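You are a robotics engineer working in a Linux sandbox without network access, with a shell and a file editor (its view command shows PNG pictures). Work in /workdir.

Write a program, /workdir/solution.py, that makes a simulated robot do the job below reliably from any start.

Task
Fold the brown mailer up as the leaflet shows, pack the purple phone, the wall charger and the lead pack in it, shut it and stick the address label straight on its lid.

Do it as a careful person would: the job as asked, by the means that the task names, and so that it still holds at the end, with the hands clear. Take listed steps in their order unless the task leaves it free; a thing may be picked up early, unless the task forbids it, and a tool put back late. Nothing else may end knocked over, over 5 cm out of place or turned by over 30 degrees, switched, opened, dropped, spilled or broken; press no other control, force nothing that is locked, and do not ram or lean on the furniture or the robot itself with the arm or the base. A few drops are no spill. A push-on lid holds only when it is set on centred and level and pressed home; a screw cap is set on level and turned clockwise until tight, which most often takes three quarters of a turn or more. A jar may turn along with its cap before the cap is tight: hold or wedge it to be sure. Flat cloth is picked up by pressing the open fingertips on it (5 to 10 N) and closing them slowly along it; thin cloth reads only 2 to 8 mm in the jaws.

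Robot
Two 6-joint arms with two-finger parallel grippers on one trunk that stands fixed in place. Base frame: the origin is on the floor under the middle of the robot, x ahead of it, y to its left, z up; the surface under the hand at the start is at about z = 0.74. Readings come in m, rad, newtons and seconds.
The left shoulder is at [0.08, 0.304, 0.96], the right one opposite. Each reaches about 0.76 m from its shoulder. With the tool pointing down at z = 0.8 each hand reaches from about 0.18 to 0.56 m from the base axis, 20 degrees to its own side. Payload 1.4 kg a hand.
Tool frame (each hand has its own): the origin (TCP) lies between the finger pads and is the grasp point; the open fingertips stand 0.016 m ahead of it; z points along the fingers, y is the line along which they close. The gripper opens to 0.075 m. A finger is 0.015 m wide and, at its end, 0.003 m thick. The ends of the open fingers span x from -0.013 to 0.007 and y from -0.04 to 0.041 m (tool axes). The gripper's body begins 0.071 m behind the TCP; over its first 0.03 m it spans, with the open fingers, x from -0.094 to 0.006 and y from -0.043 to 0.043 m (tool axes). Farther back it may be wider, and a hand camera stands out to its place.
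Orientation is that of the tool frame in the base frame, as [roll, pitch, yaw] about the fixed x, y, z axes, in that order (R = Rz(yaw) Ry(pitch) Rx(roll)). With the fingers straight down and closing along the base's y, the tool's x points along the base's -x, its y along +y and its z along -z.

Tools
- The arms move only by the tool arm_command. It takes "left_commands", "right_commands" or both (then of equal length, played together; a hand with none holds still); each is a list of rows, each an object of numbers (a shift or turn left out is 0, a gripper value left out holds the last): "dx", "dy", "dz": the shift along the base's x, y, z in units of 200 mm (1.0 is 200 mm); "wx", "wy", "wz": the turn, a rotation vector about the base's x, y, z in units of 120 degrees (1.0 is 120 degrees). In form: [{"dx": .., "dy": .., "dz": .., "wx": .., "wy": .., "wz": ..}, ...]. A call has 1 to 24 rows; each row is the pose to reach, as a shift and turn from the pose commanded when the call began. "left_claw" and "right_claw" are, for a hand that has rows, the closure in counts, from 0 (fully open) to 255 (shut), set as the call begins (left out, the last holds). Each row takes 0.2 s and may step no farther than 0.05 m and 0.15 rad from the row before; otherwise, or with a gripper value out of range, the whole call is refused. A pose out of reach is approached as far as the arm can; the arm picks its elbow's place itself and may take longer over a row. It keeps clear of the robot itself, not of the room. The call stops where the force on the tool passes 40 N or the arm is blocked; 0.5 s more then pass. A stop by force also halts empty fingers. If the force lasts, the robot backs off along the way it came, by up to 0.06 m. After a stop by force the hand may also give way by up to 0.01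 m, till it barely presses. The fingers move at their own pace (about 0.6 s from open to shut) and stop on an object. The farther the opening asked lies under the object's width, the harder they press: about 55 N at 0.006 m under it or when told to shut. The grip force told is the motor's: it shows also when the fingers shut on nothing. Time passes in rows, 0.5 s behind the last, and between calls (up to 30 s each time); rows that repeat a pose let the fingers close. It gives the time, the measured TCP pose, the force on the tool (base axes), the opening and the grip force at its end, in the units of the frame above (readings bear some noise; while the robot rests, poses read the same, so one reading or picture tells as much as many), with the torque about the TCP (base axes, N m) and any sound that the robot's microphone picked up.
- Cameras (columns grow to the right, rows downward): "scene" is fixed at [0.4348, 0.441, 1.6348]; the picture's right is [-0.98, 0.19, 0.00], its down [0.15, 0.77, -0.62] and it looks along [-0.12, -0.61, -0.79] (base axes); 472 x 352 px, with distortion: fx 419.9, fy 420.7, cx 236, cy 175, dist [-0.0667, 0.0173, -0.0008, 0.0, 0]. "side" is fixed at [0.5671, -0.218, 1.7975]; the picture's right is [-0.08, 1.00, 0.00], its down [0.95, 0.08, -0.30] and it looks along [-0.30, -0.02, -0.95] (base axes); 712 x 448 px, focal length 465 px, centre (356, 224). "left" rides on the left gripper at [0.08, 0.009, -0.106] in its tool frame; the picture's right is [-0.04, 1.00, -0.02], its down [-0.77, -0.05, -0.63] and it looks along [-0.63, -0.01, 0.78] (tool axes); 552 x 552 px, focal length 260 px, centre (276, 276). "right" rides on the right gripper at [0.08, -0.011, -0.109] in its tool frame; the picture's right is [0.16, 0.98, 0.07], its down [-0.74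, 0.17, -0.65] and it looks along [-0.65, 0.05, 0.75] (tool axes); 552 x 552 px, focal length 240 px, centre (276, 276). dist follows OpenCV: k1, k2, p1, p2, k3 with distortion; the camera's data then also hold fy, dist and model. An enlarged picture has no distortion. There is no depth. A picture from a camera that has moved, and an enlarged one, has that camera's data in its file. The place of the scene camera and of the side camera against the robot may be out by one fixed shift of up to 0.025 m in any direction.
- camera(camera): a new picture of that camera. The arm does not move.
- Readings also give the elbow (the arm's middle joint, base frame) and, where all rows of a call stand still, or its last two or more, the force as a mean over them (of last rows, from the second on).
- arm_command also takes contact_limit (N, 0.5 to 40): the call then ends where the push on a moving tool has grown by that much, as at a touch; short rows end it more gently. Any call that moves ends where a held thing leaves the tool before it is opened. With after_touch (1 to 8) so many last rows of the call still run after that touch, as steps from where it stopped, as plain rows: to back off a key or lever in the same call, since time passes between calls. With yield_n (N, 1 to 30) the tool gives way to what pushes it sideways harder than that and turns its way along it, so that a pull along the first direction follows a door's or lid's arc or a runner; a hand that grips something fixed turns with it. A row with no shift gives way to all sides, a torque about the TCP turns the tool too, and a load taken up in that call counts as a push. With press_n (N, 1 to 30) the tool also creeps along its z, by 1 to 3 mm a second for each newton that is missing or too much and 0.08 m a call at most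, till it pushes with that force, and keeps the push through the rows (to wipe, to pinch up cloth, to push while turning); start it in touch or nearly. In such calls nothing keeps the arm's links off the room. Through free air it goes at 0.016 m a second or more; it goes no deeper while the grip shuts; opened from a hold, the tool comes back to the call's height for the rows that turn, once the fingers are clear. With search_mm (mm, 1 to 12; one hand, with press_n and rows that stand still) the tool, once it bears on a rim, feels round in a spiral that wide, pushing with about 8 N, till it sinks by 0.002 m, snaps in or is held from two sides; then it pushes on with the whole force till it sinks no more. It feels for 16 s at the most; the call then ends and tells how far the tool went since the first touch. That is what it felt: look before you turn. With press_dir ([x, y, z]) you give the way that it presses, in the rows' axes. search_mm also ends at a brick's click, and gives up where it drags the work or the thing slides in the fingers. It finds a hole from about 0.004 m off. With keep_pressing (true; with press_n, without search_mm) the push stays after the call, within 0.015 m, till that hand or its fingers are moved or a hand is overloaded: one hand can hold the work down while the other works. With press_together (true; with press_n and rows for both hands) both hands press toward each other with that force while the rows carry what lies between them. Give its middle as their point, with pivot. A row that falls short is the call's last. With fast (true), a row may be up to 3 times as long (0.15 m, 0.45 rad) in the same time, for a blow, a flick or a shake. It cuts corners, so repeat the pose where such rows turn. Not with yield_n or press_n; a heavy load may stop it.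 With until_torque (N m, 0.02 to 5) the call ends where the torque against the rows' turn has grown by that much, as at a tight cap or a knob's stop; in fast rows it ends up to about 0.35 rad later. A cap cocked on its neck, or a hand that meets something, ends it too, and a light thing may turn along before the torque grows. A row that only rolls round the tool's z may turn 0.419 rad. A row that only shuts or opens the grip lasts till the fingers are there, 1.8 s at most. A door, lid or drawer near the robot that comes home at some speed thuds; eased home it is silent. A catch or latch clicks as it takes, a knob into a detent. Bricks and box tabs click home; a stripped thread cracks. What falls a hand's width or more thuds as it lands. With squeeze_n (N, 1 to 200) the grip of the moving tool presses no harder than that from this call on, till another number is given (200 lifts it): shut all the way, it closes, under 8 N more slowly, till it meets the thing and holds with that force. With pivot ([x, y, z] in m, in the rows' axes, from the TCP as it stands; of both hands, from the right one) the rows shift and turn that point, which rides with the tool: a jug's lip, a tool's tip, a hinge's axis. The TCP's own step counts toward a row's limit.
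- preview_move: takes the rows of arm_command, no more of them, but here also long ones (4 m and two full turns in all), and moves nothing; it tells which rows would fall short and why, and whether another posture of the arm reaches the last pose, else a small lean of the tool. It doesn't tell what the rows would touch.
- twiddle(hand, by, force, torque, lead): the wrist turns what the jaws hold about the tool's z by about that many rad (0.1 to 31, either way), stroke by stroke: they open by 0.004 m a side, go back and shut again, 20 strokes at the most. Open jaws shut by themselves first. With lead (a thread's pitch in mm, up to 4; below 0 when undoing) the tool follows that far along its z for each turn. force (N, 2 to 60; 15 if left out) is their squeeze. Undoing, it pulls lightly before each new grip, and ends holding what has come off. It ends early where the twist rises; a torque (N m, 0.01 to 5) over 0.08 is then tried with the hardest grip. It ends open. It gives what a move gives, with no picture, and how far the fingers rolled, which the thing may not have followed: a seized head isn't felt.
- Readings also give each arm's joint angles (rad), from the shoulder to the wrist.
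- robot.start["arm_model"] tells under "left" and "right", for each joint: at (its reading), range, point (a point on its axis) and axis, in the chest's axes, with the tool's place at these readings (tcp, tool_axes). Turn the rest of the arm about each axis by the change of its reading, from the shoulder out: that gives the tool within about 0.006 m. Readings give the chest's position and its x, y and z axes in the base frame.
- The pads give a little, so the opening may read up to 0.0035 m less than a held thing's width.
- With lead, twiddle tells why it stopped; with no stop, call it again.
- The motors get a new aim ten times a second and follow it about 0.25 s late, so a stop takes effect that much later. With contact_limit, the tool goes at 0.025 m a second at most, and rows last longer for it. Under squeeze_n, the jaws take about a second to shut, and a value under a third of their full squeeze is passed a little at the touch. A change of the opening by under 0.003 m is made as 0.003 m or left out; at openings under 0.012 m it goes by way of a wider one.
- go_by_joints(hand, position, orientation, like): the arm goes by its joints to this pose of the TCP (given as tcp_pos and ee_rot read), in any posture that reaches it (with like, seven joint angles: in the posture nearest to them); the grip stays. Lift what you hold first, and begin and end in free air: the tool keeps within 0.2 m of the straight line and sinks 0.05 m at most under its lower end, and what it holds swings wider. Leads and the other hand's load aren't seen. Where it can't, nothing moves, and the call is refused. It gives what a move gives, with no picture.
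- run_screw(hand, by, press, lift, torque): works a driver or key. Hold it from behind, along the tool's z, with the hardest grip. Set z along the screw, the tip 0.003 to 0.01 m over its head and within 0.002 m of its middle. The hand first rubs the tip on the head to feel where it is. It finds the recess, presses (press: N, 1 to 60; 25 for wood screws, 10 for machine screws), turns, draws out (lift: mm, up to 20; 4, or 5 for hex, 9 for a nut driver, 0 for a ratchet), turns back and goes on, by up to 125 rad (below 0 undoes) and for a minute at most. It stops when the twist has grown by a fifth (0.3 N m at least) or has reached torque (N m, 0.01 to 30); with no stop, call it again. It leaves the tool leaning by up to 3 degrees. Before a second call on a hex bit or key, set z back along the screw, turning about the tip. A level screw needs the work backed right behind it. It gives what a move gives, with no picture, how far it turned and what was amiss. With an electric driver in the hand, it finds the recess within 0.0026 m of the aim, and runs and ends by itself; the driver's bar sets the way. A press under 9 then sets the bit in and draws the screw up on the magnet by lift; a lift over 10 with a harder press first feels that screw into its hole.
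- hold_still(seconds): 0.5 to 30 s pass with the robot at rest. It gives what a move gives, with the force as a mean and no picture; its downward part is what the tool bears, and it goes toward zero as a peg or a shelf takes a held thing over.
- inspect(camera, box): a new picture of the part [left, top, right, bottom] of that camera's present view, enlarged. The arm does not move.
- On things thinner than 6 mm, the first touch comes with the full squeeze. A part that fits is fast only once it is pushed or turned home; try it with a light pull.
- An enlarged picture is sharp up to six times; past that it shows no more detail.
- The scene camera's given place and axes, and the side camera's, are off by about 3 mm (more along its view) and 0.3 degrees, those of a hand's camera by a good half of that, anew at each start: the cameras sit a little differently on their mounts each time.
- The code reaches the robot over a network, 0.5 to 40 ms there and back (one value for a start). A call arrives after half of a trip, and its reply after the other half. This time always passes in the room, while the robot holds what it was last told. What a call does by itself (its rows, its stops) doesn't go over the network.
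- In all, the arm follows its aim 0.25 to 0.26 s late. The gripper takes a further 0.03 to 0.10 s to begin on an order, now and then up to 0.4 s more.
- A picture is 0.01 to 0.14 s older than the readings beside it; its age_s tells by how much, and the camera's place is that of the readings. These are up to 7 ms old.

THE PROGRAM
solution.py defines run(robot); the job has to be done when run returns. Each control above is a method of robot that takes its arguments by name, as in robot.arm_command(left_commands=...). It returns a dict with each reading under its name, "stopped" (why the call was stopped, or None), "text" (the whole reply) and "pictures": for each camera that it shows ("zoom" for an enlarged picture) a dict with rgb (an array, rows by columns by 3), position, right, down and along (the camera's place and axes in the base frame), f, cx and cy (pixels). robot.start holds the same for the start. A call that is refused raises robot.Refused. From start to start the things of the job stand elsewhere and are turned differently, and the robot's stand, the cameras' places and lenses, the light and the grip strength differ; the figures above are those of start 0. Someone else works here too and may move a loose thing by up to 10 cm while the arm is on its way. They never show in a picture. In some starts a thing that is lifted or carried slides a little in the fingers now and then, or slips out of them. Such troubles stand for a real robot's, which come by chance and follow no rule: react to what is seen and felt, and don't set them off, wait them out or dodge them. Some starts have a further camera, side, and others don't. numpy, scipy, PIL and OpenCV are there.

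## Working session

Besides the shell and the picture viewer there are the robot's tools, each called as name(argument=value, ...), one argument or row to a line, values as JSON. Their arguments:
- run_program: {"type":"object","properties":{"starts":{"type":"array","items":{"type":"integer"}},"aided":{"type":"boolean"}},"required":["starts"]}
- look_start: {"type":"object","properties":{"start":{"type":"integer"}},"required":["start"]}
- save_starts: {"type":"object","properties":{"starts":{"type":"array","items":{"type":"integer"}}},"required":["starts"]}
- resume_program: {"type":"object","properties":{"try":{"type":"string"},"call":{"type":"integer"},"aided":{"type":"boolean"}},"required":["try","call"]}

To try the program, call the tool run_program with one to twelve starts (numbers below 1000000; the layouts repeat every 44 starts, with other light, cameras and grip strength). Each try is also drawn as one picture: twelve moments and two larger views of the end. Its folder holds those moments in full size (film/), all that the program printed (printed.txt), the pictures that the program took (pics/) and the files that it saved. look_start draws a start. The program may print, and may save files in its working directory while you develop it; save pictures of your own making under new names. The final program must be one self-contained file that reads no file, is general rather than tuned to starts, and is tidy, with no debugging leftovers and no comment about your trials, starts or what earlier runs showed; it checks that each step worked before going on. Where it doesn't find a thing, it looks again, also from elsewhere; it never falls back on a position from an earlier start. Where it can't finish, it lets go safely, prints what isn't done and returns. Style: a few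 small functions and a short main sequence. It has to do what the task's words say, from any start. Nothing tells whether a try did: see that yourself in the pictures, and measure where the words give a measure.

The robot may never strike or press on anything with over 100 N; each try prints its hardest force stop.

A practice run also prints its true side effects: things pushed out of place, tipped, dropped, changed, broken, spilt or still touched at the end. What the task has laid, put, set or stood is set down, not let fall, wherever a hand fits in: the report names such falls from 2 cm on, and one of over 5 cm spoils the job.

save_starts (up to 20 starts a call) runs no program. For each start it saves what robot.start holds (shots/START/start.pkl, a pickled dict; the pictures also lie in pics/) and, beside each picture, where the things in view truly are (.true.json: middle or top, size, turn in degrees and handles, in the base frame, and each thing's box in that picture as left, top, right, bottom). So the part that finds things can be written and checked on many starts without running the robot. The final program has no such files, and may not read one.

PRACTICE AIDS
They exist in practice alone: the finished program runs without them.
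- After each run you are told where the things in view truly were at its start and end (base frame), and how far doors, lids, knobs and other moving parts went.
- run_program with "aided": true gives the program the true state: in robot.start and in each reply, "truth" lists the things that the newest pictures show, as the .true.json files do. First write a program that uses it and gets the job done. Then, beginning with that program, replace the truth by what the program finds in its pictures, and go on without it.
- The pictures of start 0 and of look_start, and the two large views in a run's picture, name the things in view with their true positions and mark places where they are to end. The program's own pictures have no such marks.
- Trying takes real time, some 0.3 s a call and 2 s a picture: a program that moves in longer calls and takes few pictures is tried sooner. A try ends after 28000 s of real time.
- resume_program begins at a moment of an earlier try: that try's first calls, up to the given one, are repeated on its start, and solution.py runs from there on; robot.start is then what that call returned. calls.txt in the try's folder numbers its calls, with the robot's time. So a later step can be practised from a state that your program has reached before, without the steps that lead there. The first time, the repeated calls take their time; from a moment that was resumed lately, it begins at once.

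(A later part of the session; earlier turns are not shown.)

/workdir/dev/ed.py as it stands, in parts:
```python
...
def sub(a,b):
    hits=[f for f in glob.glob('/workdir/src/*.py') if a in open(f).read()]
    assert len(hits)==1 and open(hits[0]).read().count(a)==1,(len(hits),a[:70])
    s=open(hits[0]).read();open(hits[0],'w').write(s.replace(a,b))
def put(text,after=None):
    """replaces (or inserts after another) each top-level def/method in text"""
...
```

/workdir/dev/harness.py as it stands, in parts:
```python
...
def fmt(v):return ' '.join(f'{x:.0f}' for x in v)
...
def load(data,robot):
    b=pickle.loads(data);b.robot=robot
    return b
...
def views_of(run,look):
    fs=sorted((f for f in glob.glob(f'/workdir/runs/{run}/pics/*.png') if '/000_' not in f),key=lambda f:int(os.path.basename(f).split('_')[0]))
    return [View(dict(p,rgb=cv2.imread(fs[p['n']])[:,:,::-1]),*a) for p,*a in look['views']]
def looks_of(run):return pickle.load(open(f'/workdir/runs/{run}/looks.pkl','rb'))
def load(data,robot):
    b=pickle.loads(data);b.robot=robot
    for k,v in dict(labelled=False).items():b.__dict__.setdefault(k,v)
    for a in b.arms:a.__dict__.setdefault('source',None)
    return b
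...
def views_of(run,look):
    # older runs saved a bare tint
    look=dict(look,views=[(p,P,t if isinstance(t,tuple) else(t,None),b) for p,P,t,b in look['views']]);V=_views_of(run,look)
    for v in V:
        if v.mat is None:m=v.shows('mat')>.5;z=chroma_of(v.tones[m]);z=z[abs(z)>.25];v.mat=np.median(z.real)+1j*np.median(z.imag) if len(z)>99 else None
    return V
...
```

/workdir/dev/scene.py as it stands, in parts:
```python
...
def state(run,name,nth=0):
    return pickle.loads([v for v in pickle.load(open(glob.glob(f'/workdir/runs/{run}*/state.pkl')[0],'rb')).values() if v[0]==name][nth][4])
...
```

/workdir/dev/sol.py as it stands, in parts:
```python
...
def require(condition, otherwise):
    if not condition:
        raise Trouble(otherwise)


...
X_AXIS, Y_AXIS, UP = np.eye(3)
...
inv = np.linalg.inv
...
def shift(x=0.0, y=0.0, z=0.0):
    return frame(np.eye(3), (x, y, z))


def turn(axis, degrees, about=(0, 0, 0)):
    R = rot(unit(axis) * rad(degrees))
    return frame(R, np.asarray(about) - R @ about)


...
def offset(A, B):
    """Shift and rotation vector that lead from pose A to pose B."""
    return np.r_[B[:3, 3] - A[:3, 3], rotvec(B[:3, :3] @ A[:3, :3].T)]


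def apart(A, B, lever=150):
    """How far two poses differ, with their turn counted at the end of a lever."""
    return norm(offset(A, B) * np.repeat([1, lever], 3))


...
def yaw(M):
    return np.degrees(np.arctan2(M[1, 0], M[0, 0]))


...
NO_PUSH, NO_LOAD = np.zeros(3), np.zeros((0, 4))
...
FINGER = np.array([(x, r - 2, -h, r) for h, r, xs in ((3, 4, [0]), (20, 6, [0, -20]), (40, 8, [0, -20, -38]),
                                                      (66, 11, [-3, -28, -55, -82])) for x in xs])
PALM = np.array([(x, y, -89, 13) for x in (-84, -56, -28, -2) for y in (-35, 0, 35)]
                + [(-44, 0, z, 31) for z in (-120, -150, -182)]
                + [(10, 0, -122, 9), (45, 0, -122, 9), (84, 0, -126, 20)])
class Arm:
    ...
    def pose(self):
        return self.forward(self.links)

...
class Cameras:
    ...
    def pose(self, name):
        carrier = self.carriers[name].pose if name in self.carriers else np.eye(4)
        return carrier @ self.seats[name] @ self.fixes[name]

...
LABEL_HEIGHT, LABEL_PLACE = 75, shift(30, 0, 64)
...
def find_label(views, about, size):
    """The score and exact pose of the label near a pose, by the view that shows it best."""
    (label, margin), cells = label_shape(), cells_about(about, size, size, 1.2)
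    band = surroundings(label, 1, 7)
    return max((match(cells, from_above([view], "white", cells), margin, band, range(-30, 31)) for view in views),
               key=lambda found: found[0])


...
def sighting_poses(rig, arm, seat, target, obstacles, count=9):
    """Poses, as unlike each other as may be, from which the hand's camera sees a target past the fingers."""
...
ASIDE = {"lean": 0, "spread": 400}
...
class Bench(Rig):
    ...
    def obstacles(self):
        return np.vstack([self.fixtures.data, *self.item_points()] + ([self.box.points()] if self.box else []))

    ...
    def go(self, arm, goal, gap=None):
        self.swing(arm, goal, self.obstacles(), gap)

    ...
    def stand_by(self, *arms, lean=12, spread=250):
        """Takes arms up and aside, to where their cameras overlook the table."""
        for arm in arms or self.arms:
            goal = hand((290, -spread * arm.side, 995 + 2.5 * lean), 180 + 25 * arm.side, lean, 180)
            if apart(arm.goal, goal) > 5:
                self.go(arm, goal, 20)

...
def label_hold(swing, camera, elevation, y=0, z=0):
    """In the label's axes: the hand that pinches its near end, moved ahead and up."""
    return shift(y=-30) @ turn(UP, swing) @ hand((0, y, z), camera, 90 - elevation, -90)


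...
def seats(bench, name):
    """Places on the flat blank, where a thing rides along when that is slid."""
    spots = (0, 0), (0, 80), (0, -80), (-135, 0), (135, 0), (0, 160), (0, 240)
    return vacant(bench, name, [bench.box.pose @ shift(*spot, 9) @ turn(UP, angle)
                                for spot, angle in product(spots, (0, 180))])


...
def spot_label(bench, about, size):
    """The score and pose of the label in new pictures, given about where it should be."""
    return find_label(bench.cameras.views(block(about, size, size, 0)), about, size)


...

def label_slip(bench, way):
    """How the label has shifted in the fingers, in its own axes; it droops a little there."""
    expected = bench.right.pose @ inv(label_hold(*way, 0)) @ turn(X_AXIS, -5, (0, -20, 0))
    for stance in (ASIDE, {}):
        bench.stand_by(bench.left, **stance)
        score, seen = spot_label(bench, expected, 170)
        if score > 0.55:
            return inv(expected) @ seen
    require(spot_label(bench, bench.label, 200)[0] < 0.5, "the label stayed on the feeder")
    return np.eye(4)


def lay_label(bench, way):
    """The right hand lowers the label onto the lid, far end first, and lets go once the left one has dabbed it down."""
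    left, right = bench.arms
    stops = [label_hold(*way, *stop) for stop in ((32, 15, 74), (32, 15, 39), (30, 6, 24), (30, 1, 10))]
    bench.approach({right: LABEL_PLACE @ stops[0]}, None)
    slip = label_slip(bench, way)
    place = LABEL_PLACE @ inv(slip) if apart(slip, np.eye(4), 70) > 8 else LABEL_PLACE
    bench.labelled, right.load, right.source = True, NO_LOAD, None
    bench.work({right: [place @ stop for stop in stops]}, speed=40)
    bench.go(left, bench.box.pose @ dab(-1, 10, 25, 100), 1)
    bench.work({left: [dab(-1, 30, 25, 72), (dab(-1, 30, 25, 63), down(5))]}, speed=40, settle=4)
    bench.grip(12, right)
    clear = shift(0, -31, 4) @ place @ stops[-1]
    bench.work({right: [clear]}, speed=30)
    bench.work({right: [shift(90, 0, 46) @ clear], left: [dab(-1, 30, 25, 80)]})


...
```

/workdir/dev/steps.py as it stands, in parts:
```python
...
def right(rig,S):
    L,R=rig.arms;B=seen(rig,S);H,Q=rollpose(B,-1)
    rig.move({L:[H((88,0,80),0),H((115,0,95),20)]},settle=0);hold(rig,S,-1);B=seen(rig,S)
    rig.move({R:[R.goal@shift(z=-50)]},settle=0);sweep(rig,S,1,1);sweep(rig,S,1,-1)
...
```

View /tmp/m.png

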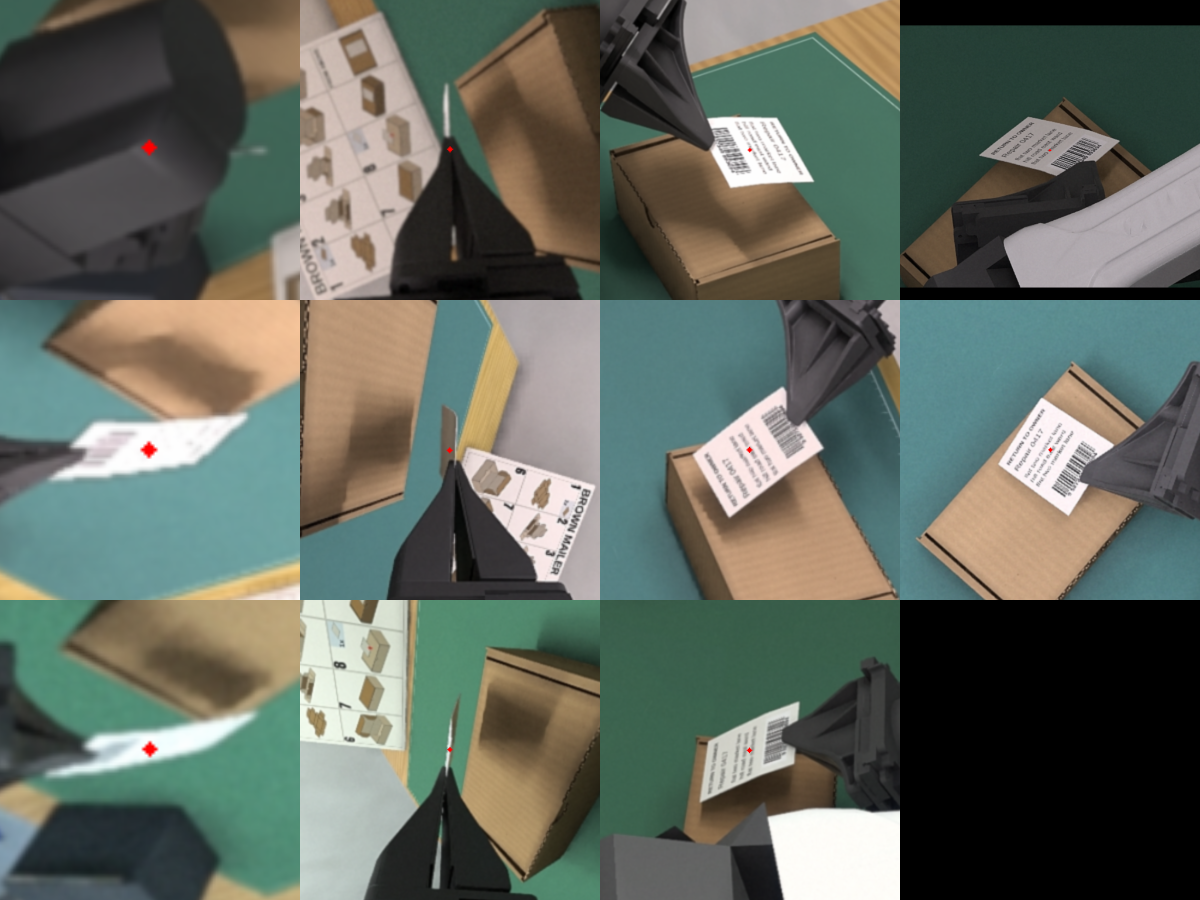

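```bash
cd /workdir && cat > dev/labslip.py <<'E'
from harness import *
import harness
harness.keep=lambda *a,**k:0
import io,contextlib
w=lambda a:(a+90)%180-90
nf=2*len(FINGER)+len(PALM)
for run in sorted(sum([glob.glob(f'/workdir/runs/{r}_*') for r in sys.argv[1:]],[])):
    run=run.split('/')[-1]
    try:L=looks_of(run)
    except Exception:continue
    ls=[l for l in L if l['kind']=='label' and l['where'].startswith('label_s')][:2]
    if not ls:continue
    S=pickle.load(open(f'/workdir/runs/{run}/state.pkl','rb'));b=pickle.loads([s for s in S.values() if s[0]=='shut_lid'][-1][4])
    T=L[-1]['truth'];B=lambda n:shift(*np.array(T[n]['centre'])*1e3)@turn(UP,T[n]['yaw']);F=inv(B('brown mailer'))@B('address label')
    o=f"{run[9:]} final {fmt([F[0,3]-30,F[1,3],yaw(F)])}:"
    for l in ls:
        l['views']=[(p,P,t,[np.concatenate([x[:2*nf+10],x[-10:]]) for x in balls]) for p,P,t,balls in l['views']]
        vs=views_of(run,l);H=vs[1].pose@inv(b.cameras.seats['right']@b.cameras.fixes['right'])
        t=l['truth']['address label'];c=np.array(t['centre'])*1e3+l['W']
        ex=lambda way:H@inv(label_hold(*way,0))@turn(X_AXIS,-5,(0,-20,0))
        bx=l['truth']['brown mailer'];BX=shift(*np.array(bx['centre'])*1e3+l['W'])@turn(UP,bx['yaw'])
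        way=min(((0, 0), (20, 0), (-20, 0), (20, 180), (40, 0), (40, 180), (-40, 0), (52, 0), (52, 180)),key=lambda way:apart(H,BX@LABEL_PLACE@label_hold(*way,32,15,74)))
        E=ex(way);o+=f" {way} hand{np.degrees(offset(BX@LABEL_PLACE@label_hold(*way,32,15,74),H)[5]):+.0f}" if l is ls[0] else ' ||'
        for v in vs:
            with contextlib.redirect_stdout(io.StringIO()):s,P=sol.find_label([v],E,170)
            D=inv(E)@P;o+=f" [{s:.2f} {fmt([*D[:2,3],yaw(D)])}]" if s>.3 else ' -'
    print(o)
E
./py dev/labslip.py 107 118
```

```text
310 final -1 0 4: (20, 180) hand+1 [0.40 -12 -1 6] - [0.77 -2 0 3] [0.78 -1 -1 4] || [0.41 -7 5 1] - [0.77 -2 0 3] [0.78 -1 -1 4]
317 final 1 3 -4: (-20, 0) hand-0 - - [0.73 4 3 -5] [0.79 3 1 -4] || - - [0.73 3 3 -4] [0.79 3 1 -4]
318 final 1 2 5: (20, 180) hand+1 [0.49 -3 -3 4] - [0.55 4 0 2] [0.78 3 0 5] || [0.45 1 1 3] - [0.56 4 0 2] [0.79 3 0 4]
326 final -0 9 9: (-40, 0) hand-1 - [0.42 45 42 -7] [0.79 0 9 10] [0.71 -1 7 10] || - [0.42 45 42 -8] [0.78 0 9 9] [0.72 -1 7 9]
333 final 1 2 0: (0, 0) hand+1 [0.43 0 5 -1] [0.34 -5 46 30] [0.59 0 4 -2] [0.83 3 3 -1] || [0.45 4 4 -2] [0.34 -5 46 30] [0.59 0 4 -2] [0.84 3 3 -1]
226 final -2 -0 1: (0, 0) hand+0 [0.40 -15 -2 -1] - [0.75 0 0 1] || [0.45 -6 -3 -2] - -
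315 final 1 -0 0: (0, 0) hand-0 - - [0.50 -3 -3 -3] [0.84 1 1 -1] || - - - [0.84 1 1 -1]
348 final -0 -5 -3: (0, 0) hand+1 - - [0.41 1 -5 -1] [0.79 1 -6 -1] || - - [0.42 1 -5 -2] [0.78 1 -5 -2]
354 final -6 2 4: (20, 180) hand+1 [0.46 -6 6 5] - [0.78 -6 3 5] [0.78 -5 3 5] || [0.48 -5 7 5] - [0.78 -6 4 4] [0.78 -5 3 4]
361 final 3 0 -2: (-20, 0) hand-1 - [0.47 3 42 1] - [0.80 4 1 -3] || - [0.47 3 42 1] - [0.80 4 1 -3]
372 final 0 6 -2: (0, 0) hand+1 [0.31 -55 -41 -1] - [0.77 0 5 -1] [0.88 1 5 -1] || - - [0.58 0 4 -3] [0.89 1 5 -3]
375 final -1 7 -1: (0, 0) hand-0 [0.39 -7 12 -3] [0.34 -21 40 18] [0.83 1 7 -1] [0.62 0 9 -1] || [0.40 -2 13 -1] [0.33 -20 42 14] [0.83 1 7 -1] [0.63 0 9 -1]
```

```bash
cd /workdir && ./py - <<'E'
from ed import *
put('''def label_slip(bench, way):
    """How the label has shifted in the fingers, in its own axes; it droops a little there."""
    (left, right), seat = bench.arms, bench.cameras.seats["left"]
    expected = right.pose @ inv(label_hold(*way, 0)) @ turn(X_AXIS, -5, (0, -20, 0))
    score, seen = spot_label(bench, expected, 170)
    if score < 0.6:
        lookouts = sighting_poses(bench, left, seat, expected[:3, 3], bench.obstacles())
        for pose in sorted(lookouts, key=lambda pose: -(inv(expected) @ pose @ seat)[2, 3])[:3]:
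            if score < 0.6:
                bench.go(left, pose, 4)
                score, seen = max((score, seen), spot_label(bench, expected, 170), key=lambda found: found[0])
        bench.stand_by(left, **ASIDE)
    if score > 0.5:
        return inv(expected) @ seen
    require(spot_label(bench, bench.label, 200)[0] < 0.6, "the label stayed on the feeder")
    return np.eye(4)
''')
sub('''    slip = label_slip(bench, way)
    place = LABEL_PLACE @ inv(slip) if apart(slip, np.eye(4), 70) > 8 else LABEL_PLACE
    bench.labelled, right.load, right.source = True, NO_LOAD, None
''','''    right.load = NO_LOAD
    place = LABEL_PLACE @ inv(label_slip(bench, way))
    bench.labelled, right.source = True, None
''')
E
./do JOBS; ./py -c "import sol"
```

```text
(no output)
```

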